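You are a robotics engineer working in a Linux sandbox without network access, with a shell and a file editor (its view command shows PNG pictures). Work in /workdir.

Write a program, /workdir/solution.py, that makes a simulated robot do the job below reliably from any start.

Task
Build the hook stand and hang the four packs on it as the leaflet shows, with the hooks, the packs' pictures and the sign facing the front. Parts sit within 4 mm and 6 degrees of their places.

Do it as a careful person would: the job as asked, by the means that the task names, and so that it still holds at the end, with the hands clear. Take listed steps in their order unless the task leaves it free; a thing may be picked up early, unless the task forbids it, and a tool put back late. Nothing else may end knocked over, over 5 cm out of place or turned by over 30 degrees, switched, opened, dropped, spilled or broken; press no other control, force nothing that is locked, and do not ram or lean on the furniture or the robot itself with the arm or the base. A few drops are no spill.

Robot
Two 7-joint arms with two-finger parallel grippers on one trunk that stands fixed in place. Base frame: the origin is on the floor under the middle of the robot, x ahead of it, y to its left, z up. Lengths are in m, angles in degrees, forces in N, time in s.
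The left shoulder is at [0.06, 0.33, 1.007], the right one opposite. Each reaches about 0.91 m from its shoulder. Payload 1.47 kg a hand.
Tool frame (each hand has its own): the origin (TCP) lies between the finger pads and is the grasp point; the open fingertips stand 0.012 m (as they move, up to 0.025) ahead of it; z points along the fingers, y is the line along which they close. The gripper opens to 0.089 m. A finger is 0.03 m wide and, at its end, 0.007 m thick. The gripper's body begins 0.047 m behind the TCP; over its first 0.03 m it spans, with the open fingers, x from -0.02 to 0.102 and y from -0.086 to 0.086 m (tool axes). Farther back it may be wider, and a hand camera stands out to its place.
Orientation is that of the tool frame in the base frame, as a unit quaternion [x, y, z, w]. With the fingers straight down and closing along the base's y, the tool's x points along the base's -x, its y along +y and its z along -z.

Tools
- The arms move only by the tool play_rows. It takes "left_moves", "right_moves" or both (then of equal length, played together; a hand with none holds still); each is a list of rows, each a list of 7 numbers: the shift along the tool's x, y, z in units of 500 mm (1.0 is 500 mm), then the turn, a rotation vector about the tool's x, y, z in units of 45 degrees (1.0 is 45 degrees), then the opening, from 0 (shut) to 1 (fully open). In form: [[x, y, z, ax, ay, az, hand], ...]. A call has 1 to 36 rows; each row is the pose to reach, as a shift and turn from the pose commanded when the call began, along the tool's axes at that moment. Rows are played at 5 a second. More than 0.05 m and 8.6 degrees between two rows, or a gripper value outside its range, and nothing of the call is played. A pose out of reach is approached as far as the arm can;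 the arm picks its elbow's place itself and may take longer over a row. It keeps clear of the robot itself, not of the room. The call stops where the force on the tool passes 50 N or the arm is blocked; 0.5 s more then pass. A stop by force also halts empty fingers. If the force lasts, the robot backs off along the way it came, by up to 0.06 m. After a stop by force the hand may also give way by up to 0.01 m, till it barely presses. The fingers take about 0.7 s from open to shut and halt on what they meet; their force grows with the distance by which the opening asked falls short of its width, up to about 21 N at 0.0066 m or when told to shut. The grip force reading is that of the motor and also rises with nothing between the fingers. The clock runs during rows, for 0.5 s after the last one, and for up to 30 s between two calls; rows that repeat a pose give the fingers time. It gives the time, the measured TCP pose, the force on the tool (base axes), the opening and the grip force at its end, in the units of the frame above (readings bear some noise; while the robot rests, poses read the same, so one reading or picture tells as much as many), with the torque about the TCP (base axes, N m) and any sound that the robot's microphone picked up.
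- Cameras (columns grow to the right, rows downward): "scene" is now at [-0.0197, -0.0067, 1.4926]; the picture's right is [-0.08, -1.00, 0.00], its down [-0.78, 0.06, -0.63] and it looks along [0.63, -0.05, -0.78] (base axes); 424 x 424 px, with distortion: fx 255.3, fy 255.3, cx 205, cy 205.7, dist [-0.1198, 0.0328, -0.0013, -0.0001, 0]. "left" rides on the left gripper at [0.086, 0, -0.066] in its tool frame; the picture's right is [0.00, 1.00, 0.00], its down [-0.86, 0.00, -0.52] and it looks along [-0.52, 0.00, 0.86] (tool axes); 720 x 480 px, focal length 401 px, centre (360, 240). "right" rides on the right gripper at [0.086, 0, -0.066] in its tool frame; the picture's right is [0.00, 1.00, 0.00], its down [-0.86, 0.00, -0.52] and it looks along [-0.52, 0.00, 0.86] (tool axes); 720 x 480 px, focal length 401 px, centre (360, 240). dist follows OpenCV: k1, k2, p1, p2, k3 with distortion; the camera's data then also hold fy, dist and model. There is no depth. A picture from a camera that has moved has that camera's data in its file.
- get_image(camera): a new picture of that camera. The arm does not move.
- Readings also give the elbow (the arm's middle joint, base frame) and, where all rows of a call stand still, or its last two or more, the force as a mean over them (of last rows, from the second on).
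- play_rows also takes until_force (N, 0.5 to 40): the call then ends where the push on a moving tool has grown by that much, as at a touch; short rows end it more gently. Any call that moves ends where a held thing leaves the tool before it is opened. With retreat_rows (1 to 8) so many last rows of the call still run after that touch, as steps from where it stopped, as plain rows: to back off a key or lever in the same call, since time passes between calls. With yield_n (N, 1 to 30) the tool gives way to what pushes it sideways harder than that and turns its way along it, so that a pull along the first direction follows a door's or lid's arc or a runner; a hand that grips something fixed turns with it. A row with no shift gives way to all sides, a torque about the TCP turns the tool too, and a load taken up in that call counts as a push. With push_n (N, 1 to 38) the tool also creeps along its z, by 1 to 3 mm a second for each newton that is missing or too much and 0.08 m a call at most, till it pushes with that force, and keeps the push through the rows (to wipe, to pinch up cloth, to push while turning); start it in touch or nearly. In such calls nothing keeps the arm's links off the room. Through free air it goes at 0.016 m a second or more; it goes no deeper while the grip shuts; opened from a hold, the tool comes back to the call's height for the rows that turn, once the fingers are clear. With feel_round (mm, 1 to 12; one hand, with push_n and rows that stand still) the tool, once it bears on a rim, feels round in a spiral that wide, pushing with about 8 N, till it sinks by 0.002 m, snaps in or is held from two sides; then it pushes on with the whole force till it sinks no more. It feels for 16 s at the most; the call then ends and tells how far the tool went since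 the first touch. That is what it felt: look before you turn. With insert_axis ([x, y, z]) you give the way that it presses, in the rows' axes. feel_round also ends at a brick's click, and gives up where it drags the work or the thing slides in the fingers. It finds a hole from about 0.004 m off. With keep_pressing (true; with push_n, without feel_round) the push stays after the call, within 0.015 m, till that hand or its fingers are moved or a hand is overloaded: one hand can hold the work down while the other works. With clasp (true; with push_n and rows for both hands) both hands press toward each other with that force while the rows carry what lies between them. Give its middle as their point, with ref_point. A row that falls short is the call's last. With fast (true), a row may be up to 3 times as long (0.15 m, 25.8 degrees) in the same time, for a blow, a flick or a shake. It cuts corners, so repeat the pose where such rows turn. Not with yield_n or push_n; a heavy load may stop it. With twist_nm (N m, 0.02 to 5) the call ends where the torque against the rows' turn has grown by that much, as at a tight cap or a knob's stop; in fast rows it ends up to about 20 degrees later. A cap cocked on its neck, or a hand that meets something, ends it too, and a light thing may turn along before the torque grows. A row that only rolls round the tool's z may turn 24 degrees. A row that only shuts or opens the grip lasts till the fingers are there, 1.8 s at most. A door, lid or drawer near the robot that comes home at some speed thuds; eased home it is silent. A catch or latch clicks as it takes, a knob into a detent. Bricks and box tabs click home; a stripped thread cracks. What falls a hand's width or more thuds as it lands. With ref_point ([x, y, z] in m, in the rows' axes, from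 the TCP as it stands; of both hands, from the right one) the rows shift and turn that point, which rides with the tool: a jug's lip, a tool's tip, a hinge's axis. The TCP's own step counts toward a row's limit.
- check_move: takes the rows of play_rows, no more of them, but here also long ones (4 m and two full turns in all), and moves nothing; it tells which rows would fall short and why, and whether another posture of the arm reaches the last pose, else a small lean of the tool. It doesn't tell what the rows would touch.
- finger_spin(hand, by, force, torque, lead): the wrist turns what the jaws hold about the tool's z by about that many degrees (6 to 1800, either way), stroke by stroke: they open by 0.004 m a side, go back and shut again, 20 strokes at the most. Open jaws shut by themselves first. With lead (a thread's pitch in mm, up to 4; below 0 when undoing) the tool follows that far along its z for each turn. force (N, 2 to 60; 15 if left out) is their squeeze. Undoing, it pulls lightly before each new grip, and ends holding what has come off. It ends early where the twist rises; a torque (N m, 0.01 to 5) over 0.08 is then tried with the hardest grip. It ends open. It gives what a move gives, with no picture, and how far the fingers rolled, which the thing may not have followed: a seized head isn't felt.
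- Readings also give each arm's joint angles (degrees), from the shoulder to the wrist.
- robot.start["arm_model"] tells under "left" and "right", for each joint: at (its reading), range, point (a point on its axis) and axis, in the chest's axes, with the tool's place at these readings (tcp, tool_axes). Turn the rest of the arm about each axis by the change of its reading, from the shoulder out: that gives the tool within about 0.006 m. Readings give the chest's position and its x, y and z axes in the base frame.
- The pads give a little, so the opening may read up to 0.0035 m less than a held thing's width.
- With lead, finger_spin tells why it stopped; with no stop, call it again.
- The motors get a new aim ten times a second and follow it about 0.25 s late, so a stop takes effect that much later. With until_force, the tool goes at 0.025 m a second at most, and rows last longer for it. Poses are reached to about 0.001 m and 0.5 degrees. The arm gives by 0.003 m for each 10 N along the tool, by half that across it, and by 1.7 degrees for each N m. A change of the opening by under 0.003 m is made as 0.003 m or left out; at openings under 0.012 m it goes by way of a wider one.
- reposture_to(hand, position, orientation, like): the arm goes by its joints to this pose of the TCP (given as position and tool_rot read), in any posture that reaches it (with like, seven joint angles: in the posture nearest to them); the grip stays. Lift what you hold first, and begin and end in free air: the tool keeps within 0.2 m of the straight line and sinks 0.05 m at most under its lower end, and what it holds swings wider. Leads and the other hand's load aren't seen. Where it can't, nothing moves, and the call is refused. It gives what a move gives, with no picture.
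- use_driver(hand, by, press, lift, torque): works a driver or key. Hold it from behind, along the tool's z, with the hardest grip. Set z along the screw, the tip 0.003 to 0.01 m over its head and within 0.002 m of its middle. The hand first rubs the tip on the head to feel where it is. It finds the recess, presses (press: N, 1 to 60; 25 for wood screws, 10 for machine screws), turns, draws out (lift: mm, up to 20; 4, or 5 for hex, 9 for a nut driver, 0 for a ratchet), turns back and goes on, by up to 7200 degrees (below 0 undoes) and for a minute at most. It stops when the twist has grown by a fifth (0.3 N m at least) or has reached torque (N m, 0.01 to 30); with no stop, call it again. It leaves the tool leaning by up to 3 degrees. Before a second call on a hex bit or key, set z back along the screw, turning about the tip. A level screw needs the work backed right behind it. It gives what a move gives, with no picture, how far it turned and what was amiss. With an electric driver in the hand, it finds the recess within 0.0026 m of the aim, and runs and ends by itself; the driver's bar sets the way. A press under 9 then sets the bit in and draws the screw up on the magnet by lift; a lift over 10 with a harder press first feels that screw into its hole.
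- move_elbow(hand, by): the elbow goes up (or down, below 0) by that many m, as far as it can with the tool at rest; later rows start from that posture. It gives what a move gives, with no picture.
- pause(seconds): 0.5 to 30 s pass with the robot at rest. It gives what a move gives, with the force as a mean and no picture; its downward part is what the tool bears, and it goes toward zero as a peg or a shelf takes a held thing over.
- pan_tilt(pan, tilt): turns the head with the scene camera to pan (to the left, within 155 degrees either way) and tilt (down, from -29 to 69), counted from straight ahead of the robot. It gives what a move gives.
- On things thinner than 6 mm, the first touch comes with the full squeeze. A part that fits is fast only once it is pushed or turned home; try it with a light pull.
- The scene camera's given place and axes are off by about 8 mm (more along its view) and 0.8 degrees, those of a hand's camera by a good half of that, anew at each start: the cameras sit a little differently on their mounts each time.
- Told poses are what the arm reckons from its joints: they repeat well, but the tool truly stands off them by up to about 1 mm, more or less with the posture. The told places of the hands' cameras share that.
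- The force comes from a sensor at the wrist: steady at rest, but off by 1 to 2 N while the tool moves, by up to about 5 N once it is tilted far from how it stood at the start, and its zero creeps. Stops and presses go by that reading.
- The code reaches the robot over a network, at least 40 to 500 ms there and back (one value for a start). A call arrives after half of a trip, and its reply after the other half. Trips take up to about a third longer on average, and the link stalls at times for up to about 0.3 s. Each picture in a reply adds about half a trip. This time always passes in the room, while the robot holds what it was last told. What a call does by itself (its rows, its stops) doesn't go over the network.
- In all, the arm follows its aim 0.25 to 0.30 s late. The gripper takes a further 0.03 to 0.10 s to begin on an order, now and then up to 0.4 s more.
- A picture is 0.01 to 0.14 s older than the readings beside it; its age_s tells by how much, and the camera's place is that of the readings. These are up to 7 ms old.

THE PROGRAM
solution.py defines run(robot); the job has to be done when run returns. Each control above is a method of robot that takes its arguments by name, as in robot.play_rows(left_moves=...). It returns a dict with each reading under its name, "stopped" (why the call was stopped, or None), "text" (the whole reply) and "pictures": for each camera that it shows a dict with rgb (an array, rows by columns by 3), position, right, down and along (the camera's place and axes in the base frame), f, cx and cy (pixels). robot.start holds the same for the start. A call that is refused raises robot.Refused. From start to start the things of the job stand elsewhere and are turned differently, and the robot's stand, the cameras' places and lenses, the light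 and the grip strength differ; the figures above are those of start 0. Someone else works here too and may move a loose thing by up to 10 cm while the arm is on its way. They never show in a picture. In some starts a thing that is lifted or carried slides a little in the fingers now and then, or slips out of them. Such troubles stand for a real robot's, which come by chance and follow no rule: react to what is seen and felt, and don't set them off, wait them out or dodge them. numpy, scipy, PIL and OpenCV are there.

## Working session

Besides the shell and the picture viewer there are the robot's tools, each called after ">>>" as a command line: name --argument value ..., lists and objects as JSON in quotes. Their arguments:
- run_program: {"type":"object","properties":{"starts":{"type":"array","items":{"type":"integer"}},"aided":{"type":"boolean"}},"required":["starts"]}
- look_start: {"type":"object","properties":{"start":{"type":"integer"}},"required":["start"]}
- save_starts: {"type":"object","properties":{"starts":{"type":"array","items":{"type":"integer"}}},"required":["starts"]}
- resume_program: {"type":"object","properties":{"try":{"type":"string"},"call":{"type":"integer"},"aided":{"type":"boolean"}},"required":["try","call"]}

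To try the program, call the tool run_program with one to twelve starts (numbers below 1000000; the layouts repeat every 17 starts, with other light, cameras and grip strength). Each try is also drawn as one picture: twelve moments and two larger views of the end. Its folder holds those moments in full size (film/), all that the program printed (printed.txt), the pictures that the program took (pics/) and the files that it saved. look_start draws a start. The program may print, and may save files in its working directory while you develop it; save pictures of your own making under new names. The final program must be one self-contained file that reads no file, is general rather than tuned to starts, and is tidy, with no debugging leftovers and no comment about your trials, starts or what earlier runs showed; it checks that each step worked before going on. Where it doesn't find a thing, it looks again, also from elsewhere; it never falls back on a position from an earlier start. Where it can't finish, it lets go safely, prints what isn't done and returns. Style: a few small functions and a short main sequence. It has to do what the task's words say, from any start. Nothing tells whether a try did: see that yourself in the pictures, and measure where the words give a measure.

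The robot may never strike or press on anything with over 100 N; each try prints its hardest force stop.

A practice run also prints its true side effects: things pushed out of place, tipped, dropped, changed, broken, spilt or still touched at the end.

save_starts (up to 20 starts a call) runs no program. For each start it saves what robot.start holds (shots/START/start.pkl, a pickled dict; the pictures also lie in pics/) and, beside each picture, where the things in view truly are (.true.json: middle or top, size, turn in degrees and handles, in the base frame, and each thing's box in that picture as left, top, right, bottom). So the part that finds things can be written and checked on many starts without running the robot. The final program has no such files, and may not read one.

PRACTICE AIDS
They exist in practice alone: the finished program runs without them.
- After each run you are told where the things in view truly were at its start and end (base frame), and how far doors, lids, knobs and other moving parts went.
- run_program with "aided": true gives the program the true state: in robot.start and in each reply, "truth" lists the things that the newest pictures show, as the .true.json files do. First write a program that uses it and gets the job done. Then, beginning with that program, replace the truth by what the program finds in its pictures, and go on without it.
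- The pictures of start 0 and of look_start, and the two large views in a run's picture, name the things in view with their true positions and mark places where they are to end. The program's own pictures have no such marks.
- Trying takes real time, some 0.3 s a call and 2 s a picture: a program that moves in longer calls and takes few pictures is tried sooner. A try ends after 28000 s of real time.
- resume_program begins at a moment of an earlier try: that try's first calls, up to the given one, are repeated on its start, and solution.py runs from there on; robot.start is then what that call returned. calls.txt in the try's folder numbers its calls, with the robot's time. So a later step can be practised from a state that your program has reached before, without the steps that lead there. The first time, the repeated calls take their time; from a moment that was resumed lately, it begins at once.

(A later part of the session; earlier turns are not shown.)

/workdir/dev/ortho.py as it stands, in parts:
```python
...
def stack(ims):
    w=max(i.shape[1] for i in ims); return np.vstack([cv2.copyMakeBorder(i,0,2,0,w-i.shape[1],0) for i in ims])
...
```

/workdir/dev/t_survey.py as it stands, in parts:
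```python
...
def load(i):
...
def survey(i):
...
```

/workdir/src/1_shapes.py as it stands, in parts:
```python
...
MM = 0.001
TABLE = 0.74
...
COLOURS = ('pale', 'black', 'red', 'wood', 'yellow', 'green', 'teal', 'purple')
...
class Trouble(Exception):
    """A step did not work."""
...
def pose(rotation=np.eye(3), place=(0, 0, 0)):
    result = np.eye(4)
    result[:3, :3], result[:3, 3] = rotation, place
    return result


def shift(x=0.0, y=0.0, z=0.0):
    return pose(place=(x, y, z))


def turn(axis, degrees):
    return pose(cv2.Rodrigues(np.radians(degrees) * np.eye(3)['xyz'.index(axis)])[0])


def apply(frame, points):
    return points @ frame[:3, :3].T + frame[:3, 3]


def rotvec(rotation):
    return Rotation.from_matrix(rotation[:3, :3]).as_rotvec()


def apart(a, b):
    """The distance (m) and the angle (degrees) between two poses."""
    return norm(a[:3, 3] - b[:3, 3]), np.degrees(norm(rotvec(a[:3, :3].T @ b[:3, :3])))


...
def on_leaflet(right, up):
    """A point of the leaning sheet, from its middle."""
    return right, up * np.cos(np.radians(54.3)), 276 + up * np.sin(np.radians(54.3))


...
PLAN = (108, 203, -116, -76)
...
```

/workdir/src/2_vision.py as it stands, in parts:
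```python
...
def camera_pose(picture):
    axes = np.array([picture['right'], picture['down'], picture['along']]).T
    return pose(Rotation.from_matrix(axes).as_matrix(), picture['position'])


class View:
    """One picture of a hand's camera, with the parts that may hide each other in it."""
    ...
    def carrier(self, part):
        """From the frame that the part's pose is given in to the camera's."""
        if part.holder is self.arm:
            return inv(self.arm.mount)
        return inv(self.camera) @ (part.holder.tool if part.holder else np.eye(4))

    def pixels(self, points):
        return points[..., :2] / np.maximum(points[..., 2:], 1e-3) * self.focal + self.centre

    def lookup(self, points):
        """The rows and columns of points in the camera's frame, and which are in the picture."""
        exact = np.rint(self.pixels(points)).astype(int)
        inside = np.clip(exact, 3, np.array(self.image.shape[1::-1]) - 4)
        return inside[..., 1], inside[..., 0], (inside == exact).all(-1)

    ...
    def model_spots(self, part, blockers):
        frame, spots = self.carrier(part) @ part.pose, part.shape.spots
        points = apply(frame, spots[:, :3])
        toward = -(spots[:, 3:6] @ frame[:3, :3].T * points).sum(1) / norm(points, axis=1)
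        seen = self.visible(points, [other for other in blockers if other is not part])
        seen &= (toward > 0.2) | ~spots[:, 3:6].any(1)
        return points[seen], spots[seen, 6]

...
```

```bash
cd /workdir && ls start0/pics pics runs/003_start0 runs/004_start0 runs/005_start0 runs/006_start11 | head -150; cat dev/mont.py dev/crop.py; python3 -c "
import pickle
s=pickle.load(open('shots/0/start.pkl','rb'))
print(s.keys()); print(s['arm_model'])
"
```

```text
pics:

runs/003_start0:
calls.txt
film
film.png
leaf1.pkl
leaf2.pkl
leaf3.pkl
pics
printed.txt
solution.py

runs/004_start0:
bar1.pkl
bar2.pkl
bar3.pkl
base1.pkl
base2.pkl
base3.pkl
calls.txt
film
film.png
hook1.pkl
hook2.pkl
hook3.pkl
hook4.pkl
hook5.pkl
leaf4.pkl
leaf5.pkl
pack1.pkl
pack2.pkl
pack3.pkl
pics
post1.pkl
post2.pkl
printed.txt
sign1.pkl
sign2.pkl
solution.py

runs/005_start0:
bar0.pkl
bar1.pkl
calls.txt
film
film.png
grip0.pkl
grip1.pkl
grip2.pkl
grip3.pkl
hook0.pkl
hook1.pkl
hook2.pkl
hook3.pkl
lbase0.pkl
lbase2.pkl
lbase3.pkl
lbase5.pkl
own2.pkl
own3.pkl
pack0.pkl
pack1.pkl
pack2.pkl
pack3.pkl
pics
post0.pkl
post1.pkl
post2.pkl
printed.txt
rbase0.pkl
rbase2.pkl
rbase3.pkl
rbase5.pkl
sign0.pkl
sign1.pkl
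sock0.pkl
solution.py

runs/006_start11:
a.pkl
b.pkl
c.pkl
calls.txt
film
film.png
pics
printed.txt
solution.py

start0/pics:
000_left.json
000_left.png
000_right.json
000_right.png
000_scene.json
000_scene.png
import cv2,pickle,numpy as np,sys
d=sys.argv[1]
ims=[list(pickle.load(open(f'{d}/{n}.pkl','rb'))['pictures'].values())[0]['rgb'][::-1,::-1,::-1] for n in sys.argv[2:]]
if len(ims)==1: cv2.imwrite('tmp/a.png',cv2.resize(ims[0],None,fx=2,fy=2,interpolation=cv2.INTER_CUBIC)); sys.exit()
if len(ims)%2: ims.append(ims[0]*0)
cv2.imwrite('tmp/a.png',np.vstack([np.hstack(ims[i:i+2]) for i in range(0,len(ims),2)]))
import cv2,numpy as np,sys
# name:cx,cy in 720x480 upright coords
T=[]
for a in sys.argv[1:]:
    n,c=a.split(':'); x,y=[int(v)*3 for v in c.split(',')]
    im=cv2.copyMakeBorder(cv2.imread(f'tmp/ov_{n}.png'),300,300,300,300,0)[y+100:y+500,x+50:x+550]
    T.append((255*(im/255.)**.7).astype('u1'))
while len(T)%3: T.append(T[0]*0)
cv2.imwrite('tmp/a.png',np.vstack([np.hstack(T[i:i+3]) for i in range(0,len(T),3)]))
dict_keys(['stopped', 'text', 't', 'left_position', 'left_tool_rot', 'left_wrist_force', 'left_ft_torque', 'left_grip_width', 'left_grasp_force', 'left_joint angles', 'left_elbow', 'right_position', 'right_tool_rot', 'right_wrist_force', 'right_ft_torque', 'right_grip_width', 'right_grasp_force', 'right_joint angles', 'right_elbow', 'chest position', 'chest axes', 'head pan, tilt', 'pictures', 'arm_model'])
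{'left': {'at': [40.07, -13.47, -13.77, 116.51, -3.3, 76.63, -152.5], 'range': [[-175.0, 175.0], [-116.0, 118.0], [-175.0, 175.0], [-3.0, 181.0], [-175.0, 175.0], [-95.0, 178.0], [-175.0, 175.0]], 'point': [[0.06, 0.33, 0.0], [0.06, 0.33, 0.0], [0.0078, 0.374, 0.2849], [0.0537, 0.3516, 0.2968], [0.3674, 0.1938, 0.2928], [0.3674, 0.1938, 0.2928], [0.4349, 0.1588, 0.1958]], 'axis': [[0.0, 0.0, -1.0], [0.6438, 0.7652, 0.0], [0.1783, -0.15, -0.9725], [0.4481, 0.8923, -0.0555], [-0.8635, 0.4481, 0.2315], [0.4607, 0.8876, 0.0005], [-0.0001, -0.0006, 1.0]], 'slides': [False, False, False, False, False, False, False], 'tcp': [0.4349, 0.1589, 0.046], 'tool_axes': [[-1.0, -0.0011, -0.0001], [-0.0011, 1.0, 0.0006], [0.0001, 0.0006, -1.0]]}, 'right': {'at': [78.25, -35.46, -45.52, 123.26, -24.56, 83.76, -138.69], 'range': [[-175.0, 175.0], [-116.0, 118.0], [-175.0, 175.0], [-3.0, 181.0], [-175.0, 175.0], [-95.0, 178.0], [-175.0, 175.0]], 'point': [[0.06, -0.33, 0.0], [0.06, -0.33, 0.0], [0.0254, -0.4964, 0.2386], [0.0682, -0.4747, 0.26], [0.3507, -0.2689, 0.2935], [0.3507, -0.2689, 0.2935], [0.4078, -0.2185, 0.1967]], 'axis': [[0.0, 0.0, 1.0], [-0.9791, 0.2036, 0.0], [-0.1181, -0.568, 0.8145], [-0.5676, 0.7116, 0.414], [0.7461, 0.6572, -0.1067], [-0.6609, 0.7504, 0.0008], [0.0011, 0.0019, -1.0]], 'slides': [False, False, False, False, False, False, False], 'tcp': [0.408, -0.2182, 0.0469], 'tool_axes': [[-1.0, -0.0011, -0.0011], [-0.0011, 1.0, 0.0019], [0.0011, 0.0019, -1.0]]}}
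```

View /workdir/start0/pics/000_scene.png

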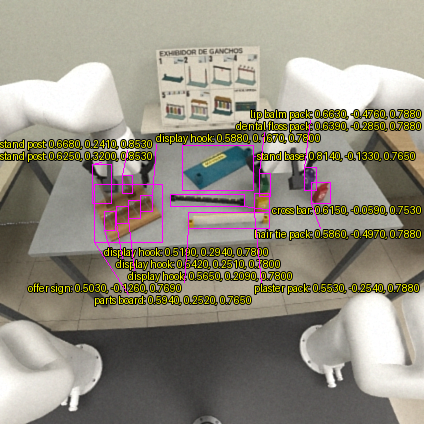

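```bash
cd /workdir && python3 dev/mont.py runs/004_start0 leaf4 leaf5 hook1 hook3 && cp tmp/a.png tmp/b1.png && python3 dev/mont.py runs/005_start0 hook0 hook2 pack0 post0 && cp tmp/a.png tmp/b2.png
```

```text
(no output)
```

View /workdir/tmp/b1.png

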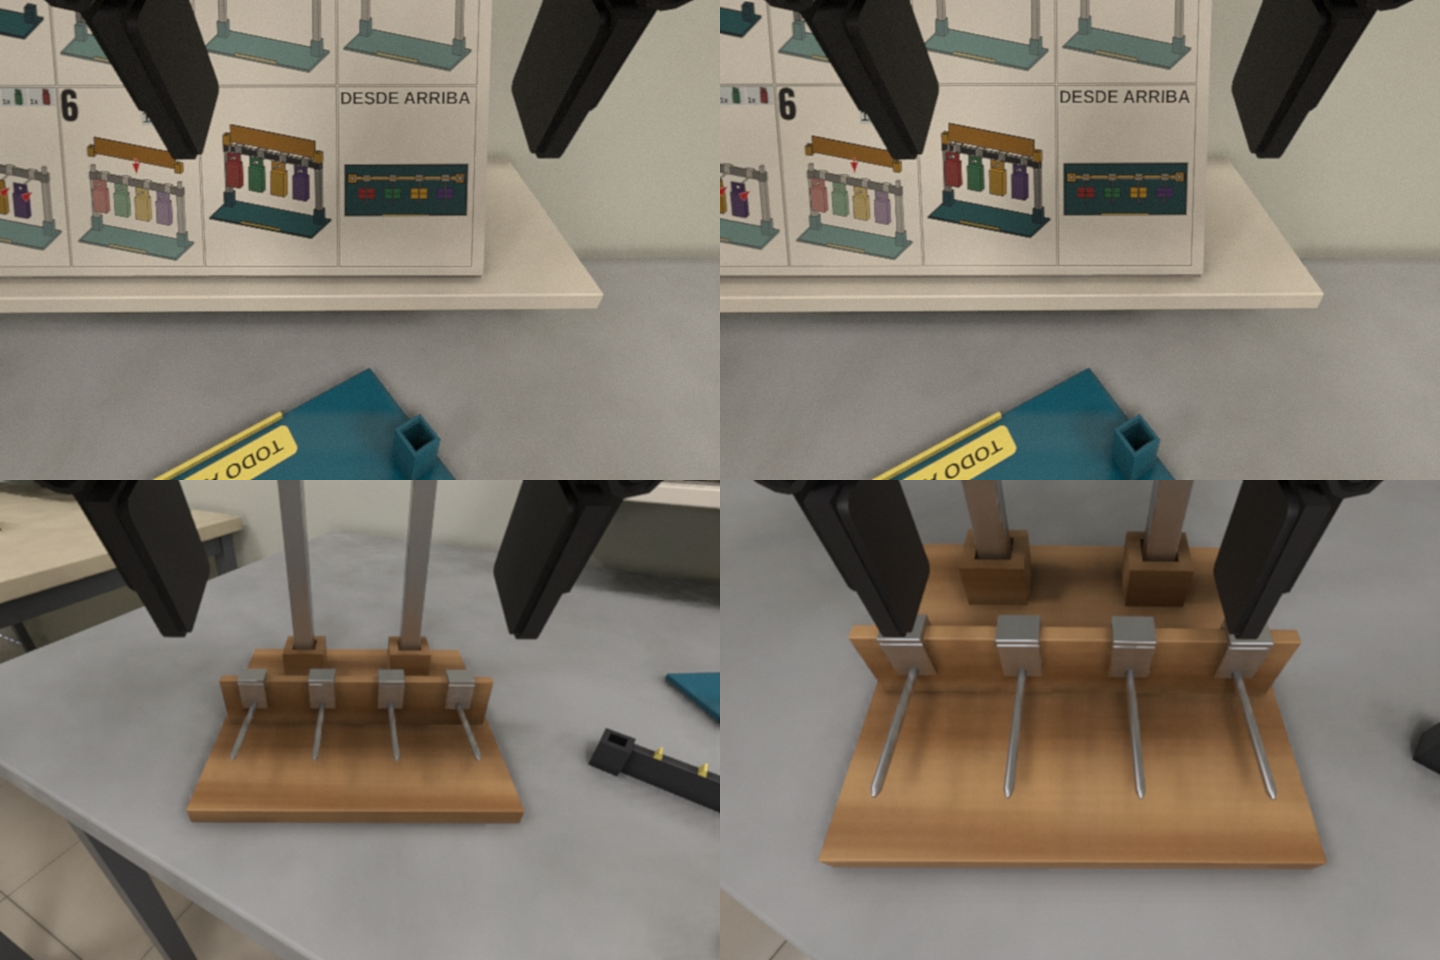

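View /workdir/tmp/b2.png

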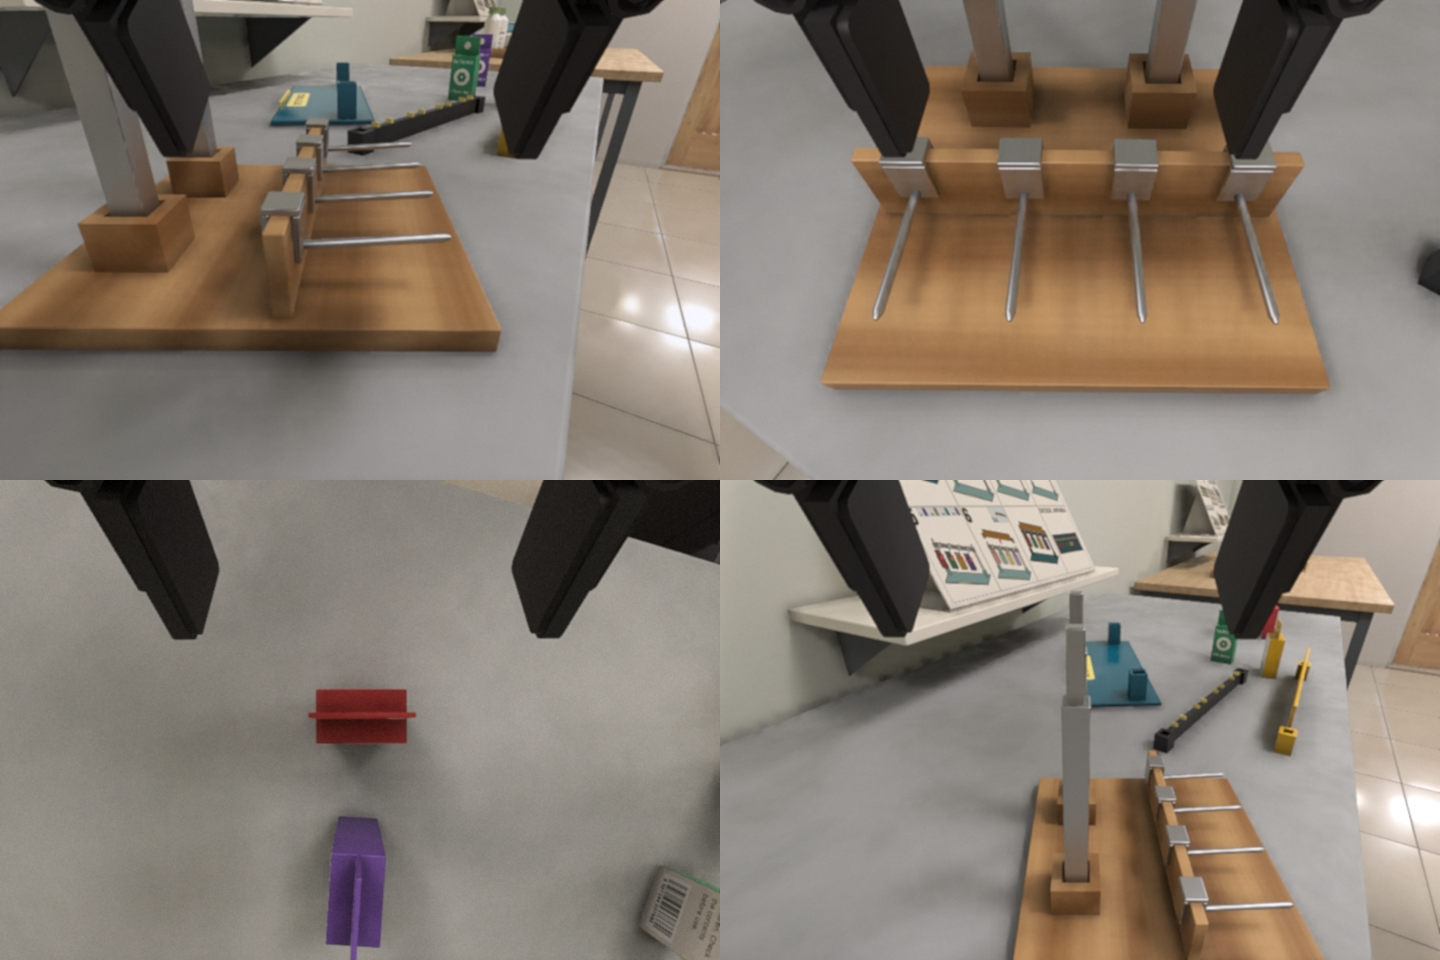

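```bash
cd /workdir && ls shots/0 shots/0/pics && python3 -c "
import json,glob
print(json.load(open(glob.glob('shots/0/pics/*scene*.true.json')[0])))
" | cut -c1-1500; cat > dev/layouts.py <<'E'
import json,glob
def layout(i):
    T={}
    for f in glob.glob(f'shots/{i}/pics/*.true.json'):
        d=json.load(open(f)); d=d if isinstance(d,list) else d.get('things',d)
        for t in d: T[t['name']]=t
    return T
if __name__=='__main__':
  for i in range(17):
    T=layout(i)
    print(i,' | '.join('%s %.2f %.2f %.0f'%(n.split()[-1],*T[n]['centre'][:2],T[n]['yaw']) if n in T else n+' ?' for n in ('stand base','leaflet','cross bar','offer sign','parts board')), len(T))
E
python3 dev/layouts.py
```

```text
shots/0:
pics
start.pkl

shots/0/pics:
000_left.json
000_left.png
000_left.true.json
000_right.json
000_right.png
000_right.true.json
000_scene.json
000_scene.png
000_scene.true.json
{'time_s': 0.0, 'things': [{'name': 'stand base', 'centre': [0.814, -0.133, 0.765], 'size': [0.31, 0.13, 0.05], 'yaw': 122.0, 'tilt': 0, 'foot_top_z': [0.74, 0.79], 'box': [182, 145, 253, 190]}, {'name': 'stand post', 'centre': [0.625, 0.32, 0.853], 'size': [0.016, 0.016, 0.202], 'yaw': -61.0, 'tilt': 0, 'foot_top_z': [0.752, 0.954], 'box': [92, 164, 111, 203]}, {'name': 'stand post', 'centre': [0.668, 0.241, 0.853], 'size': [0.016, 0.016, 0.202], 'yaw': -61.0, 'tilt': 0, 'foot_top_z': [0.752, 0.954], 'box': [122, 175, 132, 193]}, {'name': 'cross bar', 'centre': [0.615, -0.059, 0.753], 'size': [0.289, 0.019, 0.026], 'yaw': 80.0, 'tilt': 0, 'foot_top_z': [0.74, 0.766], 'box': [170, 194, 244, 206]}, {'name': 'display hook', 'centre': [0.519, 0.294, 0.78], 'size': [0.018, 0.076, 0.024], 'yaw': -61.0, 'tilt': 1, 'foot_top_z': [0.767, 0.793], 'box': [104, 211, 115, 230]}, {'name': 'display hook',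 'centre': [0.542, 0.251, 0.78], 'size': [0.018, 0.076, 0.024], 'yaw': -61.0, 'tilt': 1, 'foot_top_z': [0.767, 0.793], 'box': [116, 206, 128, 223]}, {'name': 'display hook', 'centre': [0.565, 0.209, 0.78], 'size': [0.018, 0.076, 0.024], 'yaw': -61.0, 'tilt': 1, 'foot_top_z': [0.767, 0.793], 'box': [128, 200, 140, 218]}, {'name': 'display hook', 'centre': [0.588, 0.167, 0.78], 'size': [0.018, 0.076, 0.024], 'yaw': -61.0, 'tilt': 1, 'foot_top_z': [0.767, 0.793], 'box': [140, 195, 152, 211]}, {'name': 'hair tie pack', 'centre': [0.586, -0.497, 0.788], 'size': [0.04, 0.024, 0.097], 'yaw': -73.
0 base 0.81 -0.13 122 | leaflet ? | bar 0.61 -0.06 80 | sign 0.50 -0.13 89 | board 0.59 0.25 -61 10
1 base 0.67 0.10 -67 | leaflet ? | bar 0.52 0.10 -94 | sign 0.46 0.03 91 | board 0.59 0.47 -68 10
2 base 0.67 0.02 -106 | leaflet ? | bar 0.52 -0.02 91 | sign 0.45 0.05 80 | board 0.71 0.34 -66 10
3 base 0.67 -0.06 94 | leaflet ? | bar 0.56 0.00 -90 | sign 0.48 -0.02 81 | parts board ? 8
4 base 0.75 -0.10 105 | leaflet ? | bar 0.54 -0.12 -78 | sign 0.38 -0.01 -94 | board 0.51 0.27 -90 10
5 base 0.74 -0.13 99 | leaflet ? | bar 0.57 -0.19 -84 | sign 0.49 -0.11 80 | parts board ? 9
6 base 0.65 -0.10 80 | leaflet ? | bar 0.51 -0.20 -87 | sign 0.39 -0.14 -101 | board 0.49 0.24 -64 10
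7 base 0.67 -0.03 -145 | leaflet ? | bar 0.46 -0.12 -96 | sign 0.39 -0.09 -82 | board 0.57 0.31 -117 10
8 base 0.74 0.13 77 | leaflet ? | bar 0.59 0.09 101 | sign 0.51 0.10 -91 | board 0.62 0.45 -124 10
9 base 0.53 -0.01 89 | leaflet ? | bar 0.77 0.11 -66 | sign 0.37 0.06 -88 | board 0.49 0.35 -109 10
10 base 0.68 -0.01 126 | leaflet ? | bar 0.47 0.05 -93 | sign 0.42 0.08 -93 | parts board ? 9
11 base 0.57 -0.04 -98 | leaflet ? | bar 0.44 0.03 -91 | sign 0.37 0.02 -85 | board 0.61 0.27 -90 10
12 base 0.69 -0.01 -175 | leaflet ? | bar 0.44 0.00 -90 | sign 0.49 0.04 86 | parts board ? 9
13 base 0.74 -0.12 -90 | leaflet ? | bar 0.55 -0.11 -103 | sign 0.45 -0.15 -82 | board 0.64 0.23 -66 10
14 base 0.69 0.02 -32 | leaflet ? | bar 0.46 -0.03 -88 | sign 0.40 0.17 85 | board 0.62 0.34 -58 10
15 base 0.76 0.05 37 | leaflet ? | bar 0.54 0.07 -85 | sign 0.45 0.09 -76 | parts board ? 9
16 base 0.71 0.09 -74 | leaflet ? | bar 0.57 0.13 -92 | sign 0.48 0.01 97 | parts board ? 9
```

```bash
cd /workdir && cat > src/3_arm.py <<'E'


# ---------------------------------------------------------------- moving

def aimed(place, yaw, pitch=0):
    """A tool pose. At yaw 0 the camera is on the robot's side; pitch swings the fingers away from it."""
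    return shift(*place) @ turn('z', yaw) @ turn('y', 180 - pitch)


class Arm:
    def __init__(self, robot, side):
        self.robot, self.side, self.opening = robot, side, OPEN
        self.outward = 1 if side == 'left' else -1
        start = self.read(robot.start)
        model, chest = start['arm_model'][side], pose(np.transpose(start['chest axes']), start['chest position'])
        self.first_joints, self.first_tool = self.joints, self.tool
        self.points, self.axes = apply(chest, np.array(model['point'])), model['axis'] @ chest[:3, :3].T
        self.low, self.high = np.radians(model['range']).T + [[0.1], [-0.1]]
        self.low[3] = np.radians(30)
        self.told_mount = self.mount = inv(self.tool) @ camera_pose(start['pictures'][side])

    def read(self, reply):
        own = {key[len(self.side) + 1:]: value for key, value in reply.items() if key.startswith(self.side)}
        self.tool = pose(Rotation.from_quat(own['tool_rot']).as_matrix(), own['position'])
        self.joints, self.width = np.radians(own['joint angles']), own['grip_width']
        self.force, self.torque = np.array(own['wrist_force']), np.array(own['ft_torque'])
        return reply

    def forward(self, joints):
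        """The tool's pose, and a point and the axis of each joint."""
        rotation, place = np.eye(3), np.zeros(3)
        points, axes = np.empty((7, 3)), np.empty((7, 3))
        for k, angle in enumerate(joints - self.first_joints):
            points[k], axes[k] = rotation @ self.points[k] + place, rotation @ self.axes[k]
            rotation = rotation @ cv2.Rodrigues(self.axes[k] * angle)[0]
            place = points[k] - rotation @ self.points[k]
        return pose(rotation, place) @ self.first_tool, points, axes

    def upright(self, goal):
        """Rough joint angles for a tool pose, with the elbow up."""
        joints = np.radians([0.0, 0, 0, 90, 0, 70, 0])
        wrists = np.array([apply(goal, np.array([0, 0, -0.25])), self.forward(joints)[1][4]]) - self.points[0]
        joints[0] = -np.diff(np.arctan2(wrists[:, 1], wrists[:, 0]))[0] * self.axes[0, 2]
        tool, _, axes = self.forward(joints)
        rest = inv(tool) @ goal
        joints[6] = np.arctan2(rest[1, 0] - rest[0, 1], rest[0, 0] + rest[1, 1]) * (axes[6] @ tool[:3, 2])
        return joints

    def solve(self, goal, joints=None):
        """Joint angles for a tool pose, away from their limits; None if it is out of reach."""
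        if norm(apply(goal, np.array([0, 0, -0.25])) - self.points[0]) > 0.72:
            return None
        joints = self.upright(goal) if joints is None else joints
        for step in range(40):
            tool, points, axes = self.forward(joints)
            miss = np.r_[goal[:3, 3] - tool[:3, 3], 0.3 * cv2.Rodrigues(goal[:3, :3] @ tool[:3, :3].T)[0].ravel()]
            if step > 12 and norm(miss) < 0.3 * MM:
                return joints
            slopes = np.c_[np.cross(axes, tool[:3, 3] - points), 0.3 * axes]
            pull = (np.clip(joints, self.low + 0.2, self.high - 0.2) - joints) * (np.arange(7) != 3)
            weights = 25.0 * (pull != 0)
            pull[2], weights[2] = -joints[2], 1
            weights *= 1e-3 if step < 12 else 1e-5
            damping = np.diag(weights + 1e-5 + 0.3 * miss @ miss)
            change = np.linalg.solve(slopes @ slopes.T + damping, slopes @ miss + weights * pull)
            joints = np.clip(joints + change, self.low, self.high)
        return None

    def swing(self, joints):
        """Goes to a posture by the joints."""
        goal = self.forward(joints)[0]
        reply = self.read(self.robot.reposture_to(
            hand=self.side, position=goal[:3, 3].tolist(), like=np.degrees(joints).tolist(),
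            orientation=Rotation.from_matrix(goal[:3, :3]).as_quat().tolist()))
        if reply['stopped']:
            raise Trouble(f'the {self.side} arm was stopped: {reply["stopped"]}')

    def play(self, moves, **options):
        """Plays rows of shift (m) and turn (rad); tells whether they ran to their end."""
        rows = np.c_[moves[:, :3] / 0.5, np.degrees(moves[:, 3:]) / 45, np.full(len(moves), self.opening / OPEN)]
        return not self.read(self.robot.play_rows(**{self.side + '_moves': rows.tolist()}, **options))['stopped']

    def slide(self, goal, step=0.015, **options):
        """Goes to a tool pose along a straight line; tells whether it got there."""
        move = inv(self.tool) @ goal
        length, angle = apart(self.tool, goal)
        count = min(int(max(length / step, angle / 6)) + 1, 36)
        return self.play(np.linspace(0, np.r_[move[:3, 3], rotvec(move)], count + 1)[1:], **options)

    def grip(self, opening):
        self.opening = float(np.clip(opening, 0, OPEN))
        self.play(np.zeros((2, 6)))

    def look(self, parts):
        self.read(self.robot.pause(seconds=0.5))
        view = View(self, self.robot.get_image(camera=self.side)['pictures'][self.side], parts)
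        self.tool = view.tool
        return view
E
cat > dev/t_feas.py <<'E'
import pickle,sys,time
exec(''.join(open(f'src/{n}.py').read() for n in ('1_shapes','2_vision','3_arm')))
sys.path.insert(0,'dev'); from layouts import layout
class R: pass
def arms(i):
    r=R(); r.start=pickle.load(open(f'shots/{i}/start.pkl','rb')); return Arm(r,'left'),Arm(r,'right')
def mintilt(arm,where,axis,up=0.04):
    for t in (0,10,-10,20,-20,30,-30,45,-45,60,-60):
        for f in (0,180):
            T=where@turn(axis,t)@aimed((0,0,0),f+(90 if axis=='x' else 0))
            if arm.solve(T) is not None and arm.solve(shift(z=up)@T) is not None: return abs(t)
    return 99
for i in range(17):
    L,Rr=arms(i); b=layout(i)['stand base']; B=shift(*b['centre'][:2],TABLE)@turn('z',b['yaw'])
    t=time.time()
    print(i,b['centre'][:2],b['yaw'],'posts',[min(mintilt(L,B@shift(x,.03,.19),a,.07) for a in 'xy') for x in(-.135,.135)],
      'bar',[mintilt(a,B@shift(0,.03,.18),'y',.06) for a in(L,Rr)],'sign',[mintilt(a,B@shift(0,.03,.23),'y') for a in(L,Rr)],
      'hooks',[mintilt(L,B@shift(x,.03,.185),'y') for x in(-.099,.099)],[mintilt(L,B@shift(x,0,.185),'x') for x in(-.099,.099)],
      'packs',[max(mintilt(Rr,B@shift(x,y,.17),'x') for y in(-.008,-.06)) for x in(-.099,.099)],round(time.time()-t,1))
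E
OMP_NUM_THREADS=1 python3 dev/t_feas.py
```

```text
0 [0.814, -0.133] 122.0 posts [99, 20] bar [60, 99] sign [60, 99] hooks [99, 30] [99, 99] packs [60, 30] 0.2
1 [0.672, 0.102] -67.0 posts [0, 30] bar [0, 99] sign [10, 99] hooks [0, 20] [0, 20] packs [20, 10] 0.2
2 [0.665, 0.017] -106.0 posts [10, 20] bar [45, 20] sign [60, 20] hooks [99, 45] [0, 10] packs [30, 0] 0.3
3 [0.671, -0.057] 94.0 posts [45, 0] bar [10, 0] sign [10, 0] hooks [30, 0] [30, 0] packs [10, 20] 0.2
4 [0.754, -0.1] 105.0 posts [99, 10] bar [45, 99] sign [45, 99] hooks [99, 20] [99, 20] packs [30, 30] 0.2
5 [0.744, -0.132] 99.0 posts [99, 20] bar [45, 0] sign [45, 20] hooks [99, 20] [99, 30] packs [20, 30] 0.2
6 [0.645, -0.096] 80.0 posts [30, 0] bar [10, 0] sign [20, 0] hooks [30, 0] [30, 0] packs [0, 20] 0.2
7 [0.673, -0.027] -145.0 posts [45, 10] bar [45, 10] sign [45, 10] hooks [60, 20] [20, 0] packs [99, 0] 0.2
8 [0.741, 0.127] 77.0 posts [10, 10] bar [0, 45] sign [30, 45] hooks [10, 0] [10, 10] packs [45, 99] 0.3
9 [0.533, -0.011] 89.0 posts [0, 0] bar [0, 0] sign [0, 0] hooks [0, 0] [0, 0] packs [0, 0] 0.2
10 [0.684, -0.01] 126.0 posts [45, 0] bar [10, 0] sign [10, 0] hooks [30, 0] [99, 0] packs [30, 20] 0.2
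11 [0.575, -0.044] -98.0 posts [0, 20] bar [0, 0] sign [0, 0] hooks [0, 10] [0, 0] packs [0, 0] 0.2
12 [0.695, -0.008] -175.0 posts [60, 0] bar [20, 10] sign [20, 10] hooks [45, 0] [99, 0] packs [99, 0] 0.1
13 [0.739, -0.115] -90.0 posts [30, 99] bar [99, 60] sign [99, 99] hooks [99, 99] [20, 99] packs [20, 0] 0.2
14 [0.688, 0.024] -32.0 posts [0, 45] bar [10, 45] sign [10, 45] hooks [0, 30] [0, 99] packs [0, 30] 0.2
15 [0.761, 0.05] 37.0 posts [0, 45] bar [20, 30] sign [30, 30] hooks [0, 45] [10, 45] packs [20, 99] 0.2
16 [0.71, 0.088] -74.0 posts [0, 45] bar [20, 99] sign [20, 99] hooks [0, 45] [0, 30] packs [30, 20] 0.2
```

```bash
cd /workdir && cat > dev/t_col.py <<'E'
exec(open('dev/t_survey.py').read().split("if __name__")[0])
PAL=np.array([(200,200,200),(0,0,0),(0,0,255),(40,110,180),(0,255,255),(0,200,0),(200,160,0),(200,0,160)],'u1')
rows=[]
for i,k in ((0,8),(1,8),(8,8),(2,0),(2,8),(5,8)):
    arms,parts,views,T=load(i); v=views[k]
    print(i,[a.grey for a in arms.values()])
    rows.append(cv2.resize(np.hstack([np.uint8(v.image)[::-1,::-1,::-1],PAL[v.colours][::-1,::-1]]),None,fx=.6,fy=.6,interpolation=cv2.INTER_AREA))
cv2.imwrite('tmp/a.png',np.vstack([np.hstack(rows[i:i+2]) for i in (0,2,4)]))
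E
OMP_NUM_THREADS=1 python3 dev/t_col.py
```

```text
0 [array([129.7, 125.8, 120.9], dtype=float32), array([159.3, 153.7, 143.7], dtype=float32)]
1 [array([136.5, 134.7, 122.9], dtype=float32), array([154. , 156.6, 148.1], dtype=float32)]
8 [array([173.6, 171.2, 157.9], dtype=float32), array([147.3, 147.9, 139.2], dtype=float32)]
2 [array([123.3, 113.7, 111.9], dtype=float32), array([115.8, 118.3, 111.9], dtype=float32)]
2 [array([123.3, 113.7, 111.9], dtype=float32), array([115.8, 118.3, 111.9], dtype=float32)]
5 [array([142. , 134.6, 114.7], dtype=float32), array([126.4, 125.2, 108.3], dtype=float32)]
```

View /workdir/tmp/a.png

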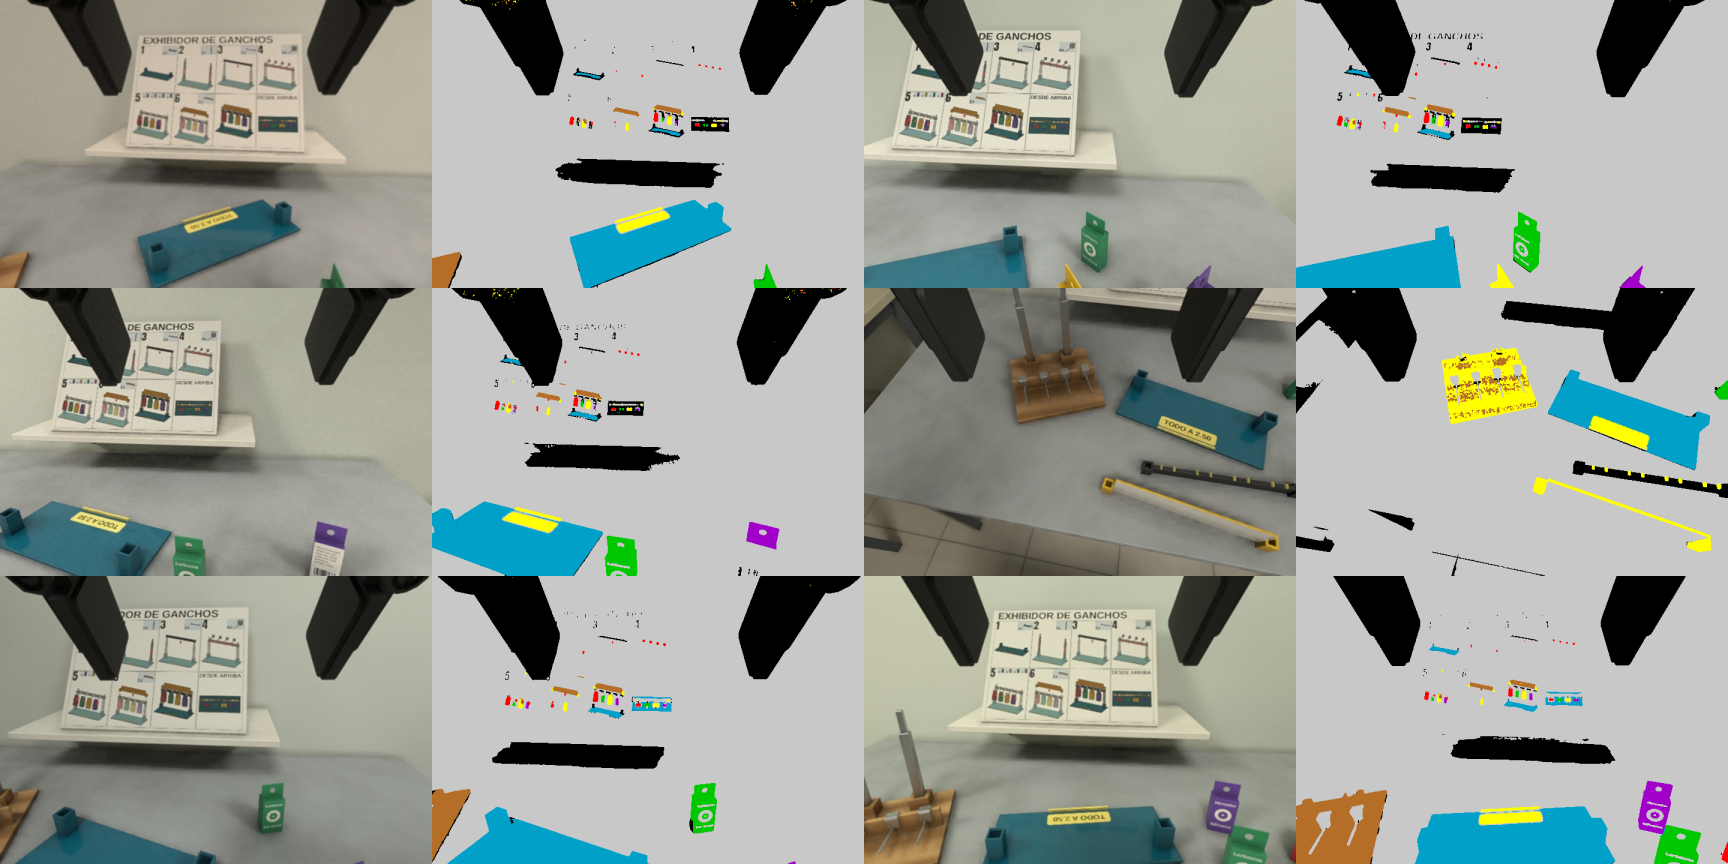

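```bash
cd /workdir && cat > dev/t_col.py <<'E'
exec(open('dev/t_survey.py').read().split("if __name__")[0])
from collections import defaultdict
D=defaultdict(list); ims=[]
for i in range(9):
    arms,parts,views,T,pads=survey(i)
    t=T['leaflet']; print(t)
    L=parts[-1]; L.pose=shift(*t['centre'][:2],TABLE)@turn('z',t['yaw'])
    v=views[8]; u,w=np.meshgrid(np.arange(-230,230,1.),np.arange(180,-180,-1.))
    P=np.stack(on_leaflet(u,w),-1)*MM
    im=np.uint8(cv2.remap(v.image,np.float32(v.pixels(apply(v.carrier(L)@L.pose,P))),None,cv2.INTER_LINEAR))[...,::-1].copy()
    for l,r,lo,hi in ((-210,210,-161,161),PLAN,(0,103,-152,130)): cv2.rectangle(im,(l+230,180-hi),(r+230,180-lo),(0,255,0))
    ims.append(im)
    for v in views:
        hsv=cv2.cvtColor(v.image/v.arm.grey,cv2.COLOR_RGB2HSV)
        for p in parts:
            pts,c=v.model_spots(p,v.parts)
            for h,k in zip(hsv[v.lookup(pts)[:2]],c): D[p.name,COLOURS[int(k)]].append(h)
cv2.imwrite('tmp/a.png',np.vstack([np.hstack(ims[i:i+3]) for i in (0,3,6)]))
np.set_printoptions(precision=2)
for k,v in D.items():
    v=np.array(v); 
    if k[1]=='red': v[:,0]=(v[:,0]+180)%360-180
    print(k,len(v),*np.percentile(v,[3,10,50,90,97],axis=0).T)
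E
OMP_NUM_THREADS=1 python3 dev/t_col.py | grep -v '^base'
```

```text
{'name': 'leaflet', 'centre': [1.029, -0.105, 1.013], 'size': [0.42, 0.193, 0.265], 'yaw': -90.0, 'tilt': 0, 'foot_top_z': [0.88, 1.145]}
{'name': 'leaflet', 'centre': [0.984, 0.1, 1.013], 'size': [0.42, 0.193, 0.265], 'yaw': -90.0, 'tilt': 0, 'foot_top_z': [0.88, 1.145]}
{'name': 'leaflet', 'centre': [0.982, 0.028, 1.013], 'size': [0.42, 0.193, 0.265], 'yaw': -90.0, 'tilt': 0, 'foot_top_z': [0.88, 1.145]}
{'name': 'leaflet', 'centre': [1.034, 0.0, 1.013], 'size': [0.42, 0.193, 0.265], 'yaw': -90.0, 'tilt': 0, 'foot_top_z': [0.88, 1.145]}
{'name': 'leaflet', 'centre': [0.934, -0.05, 1.013], 'size': [0.42, 0.193, 0.265], 'yaw': -90.0, 'tilt': 0, 'foot_top_z': [0.88, 1.145]}
{'name': 'leaflet', 'centre': [1.033, -0.082, 1.013], 'size': [0.42, 0.193, 0.265], 'yaw': -90.0, 'tilt': 0, 'foot_top_z': [0.88, 1.145]}
{'name': 'leaflet', 'centre': [0.93, -0.116, 1.013], 'size': [0.42, 0.193, 0.265], 'yaw': -89.0, 'tilt': 0, 'foot_top_z': [0.88, 1.145]}
{'name': 'leaflet', 'centre': [0.934, -0.05, 1.013], 'size': [0.42, 0.193, 0.265], 'yaw': -90.0, 'tilt': 0, 'foot_top_z': [0.88, 1.145]}
{'name': 'leaflet', 'centre': [1.034, 0.1, 1.013], 'size': [0.42, 0.193, 0.265], 'yaw': -90.0, 'tilt': 0, 'foot_top_z': [0.88, 1.145]}
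('base', 'yellow') 335 [49.54 49.87 52.2  58.77 61.85] [0.36 0.43 0.49 0.52 0.53] [1.31 1.47 1.64 1.84 1.92]
('base', 'teal') 981 [191.86 194.41 196.16 198.02 199.21] [0.48 0.54 0.62 0.74 0.85] [0.49 0.6  0.81 0.93 1.01]
('board', 'wood') 728 [25.53 27.09 29.4  33.11 37.31] [0.09 0.31 0.46 0.5  0.53] [0.63 0.77 1.03 1.24 1.34]
('bar', 'yellow') 470 [48.35 49.1  50.93 54.84 59.01] [0.32 0.38 0.47 0.53 0.55] [0.9  1.   1.27 1.52 1.68]
('bar', 'black') 407 [ 22.15  45.47 228.52 288.8  325.2 ] [0.01 0.02 0.04 0.22 0.39] [0.03 0.07 0.46 0.67 0.94]
('sign', 'yellow') 263 [39.27 41.22 43.58 46.44 49.38] [0.19 0.46 0.67 0.76 0.77] [0.82 0.89 1.38 1.67 1.81]
('sign', 'pale') 88 [ 26.32  30.69  44.14  96.75 242.63] [0.01 0.02 0.1  0.12 0.14] [0.75 0.78 1.06 1.34 1.45]
('yellow', 'yellow') 370 [40.28 41.26 43.18 45.25 48.88] [0.46 0.56 0.76 0.87 0.88] [0.66 0.76 1.02 1.31 1.41]
('green', 'green') 473 [141.35 143.61 146.45 149.29 150.69] [0.32 0.39 0.53 0.59 0.61] [0.43 0.5  0.69 0.89 0.98]
('red', 'red') 247 [-1.71 -0.96  0.22  1.84  2.69] [0.33 0.42 0.64 0.72 0.74] [0.53 0.58 0.81 1.07 1.22]
('purple', 'purple') 299 [259.01 260.23 263.76 265.58 266.18] [0.32 0.38 0.5  0.56 0.58] [0.43 0.53 0.74 0.96 1.08]
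('yellow', 'pale') 59 [ 17.9   20.51  36.46 106.51 187.59] [0.02 0.03 0.05 0.11 0.14] [0.72 0.77 0.96 1.24 1.27]
('leaflet', 'teal') 54 [166.64 182.34 187.49 190.85 193.2 ] [0.19 0.24 0.36 0.4  0.42] [0.46 0.49 0.57 0.65 0.68]
('leaflet', 'pale') 37 [ 24.88  27.89  31.47 130.64 272.03] [0.02 0.03 0.07 0.07 0.08] [1.37 1.41 1.56 1.78 1.82]
('red', 'pale') 75 [22.03 26.67 43.07 60.68 88.15] [0.01 0.02 0.08 0.13 0.14] [0.77 0.8  0.93 1.3  1.37]
('purple', 'pale') 48 [ 17.63  21.91  43.54  59.57 131.15] [0.04 0.05 0.07 0.09 0.1 ] [0.78 0.8  0.95 1.3  1.32]
('green', 'pale') 14 [25.6  33.78 41.49 52.06 61.68] [0.05 0.05 0.06 0.09 0.09] [0.77 0.77 0.86 0.99 1.  ]
```

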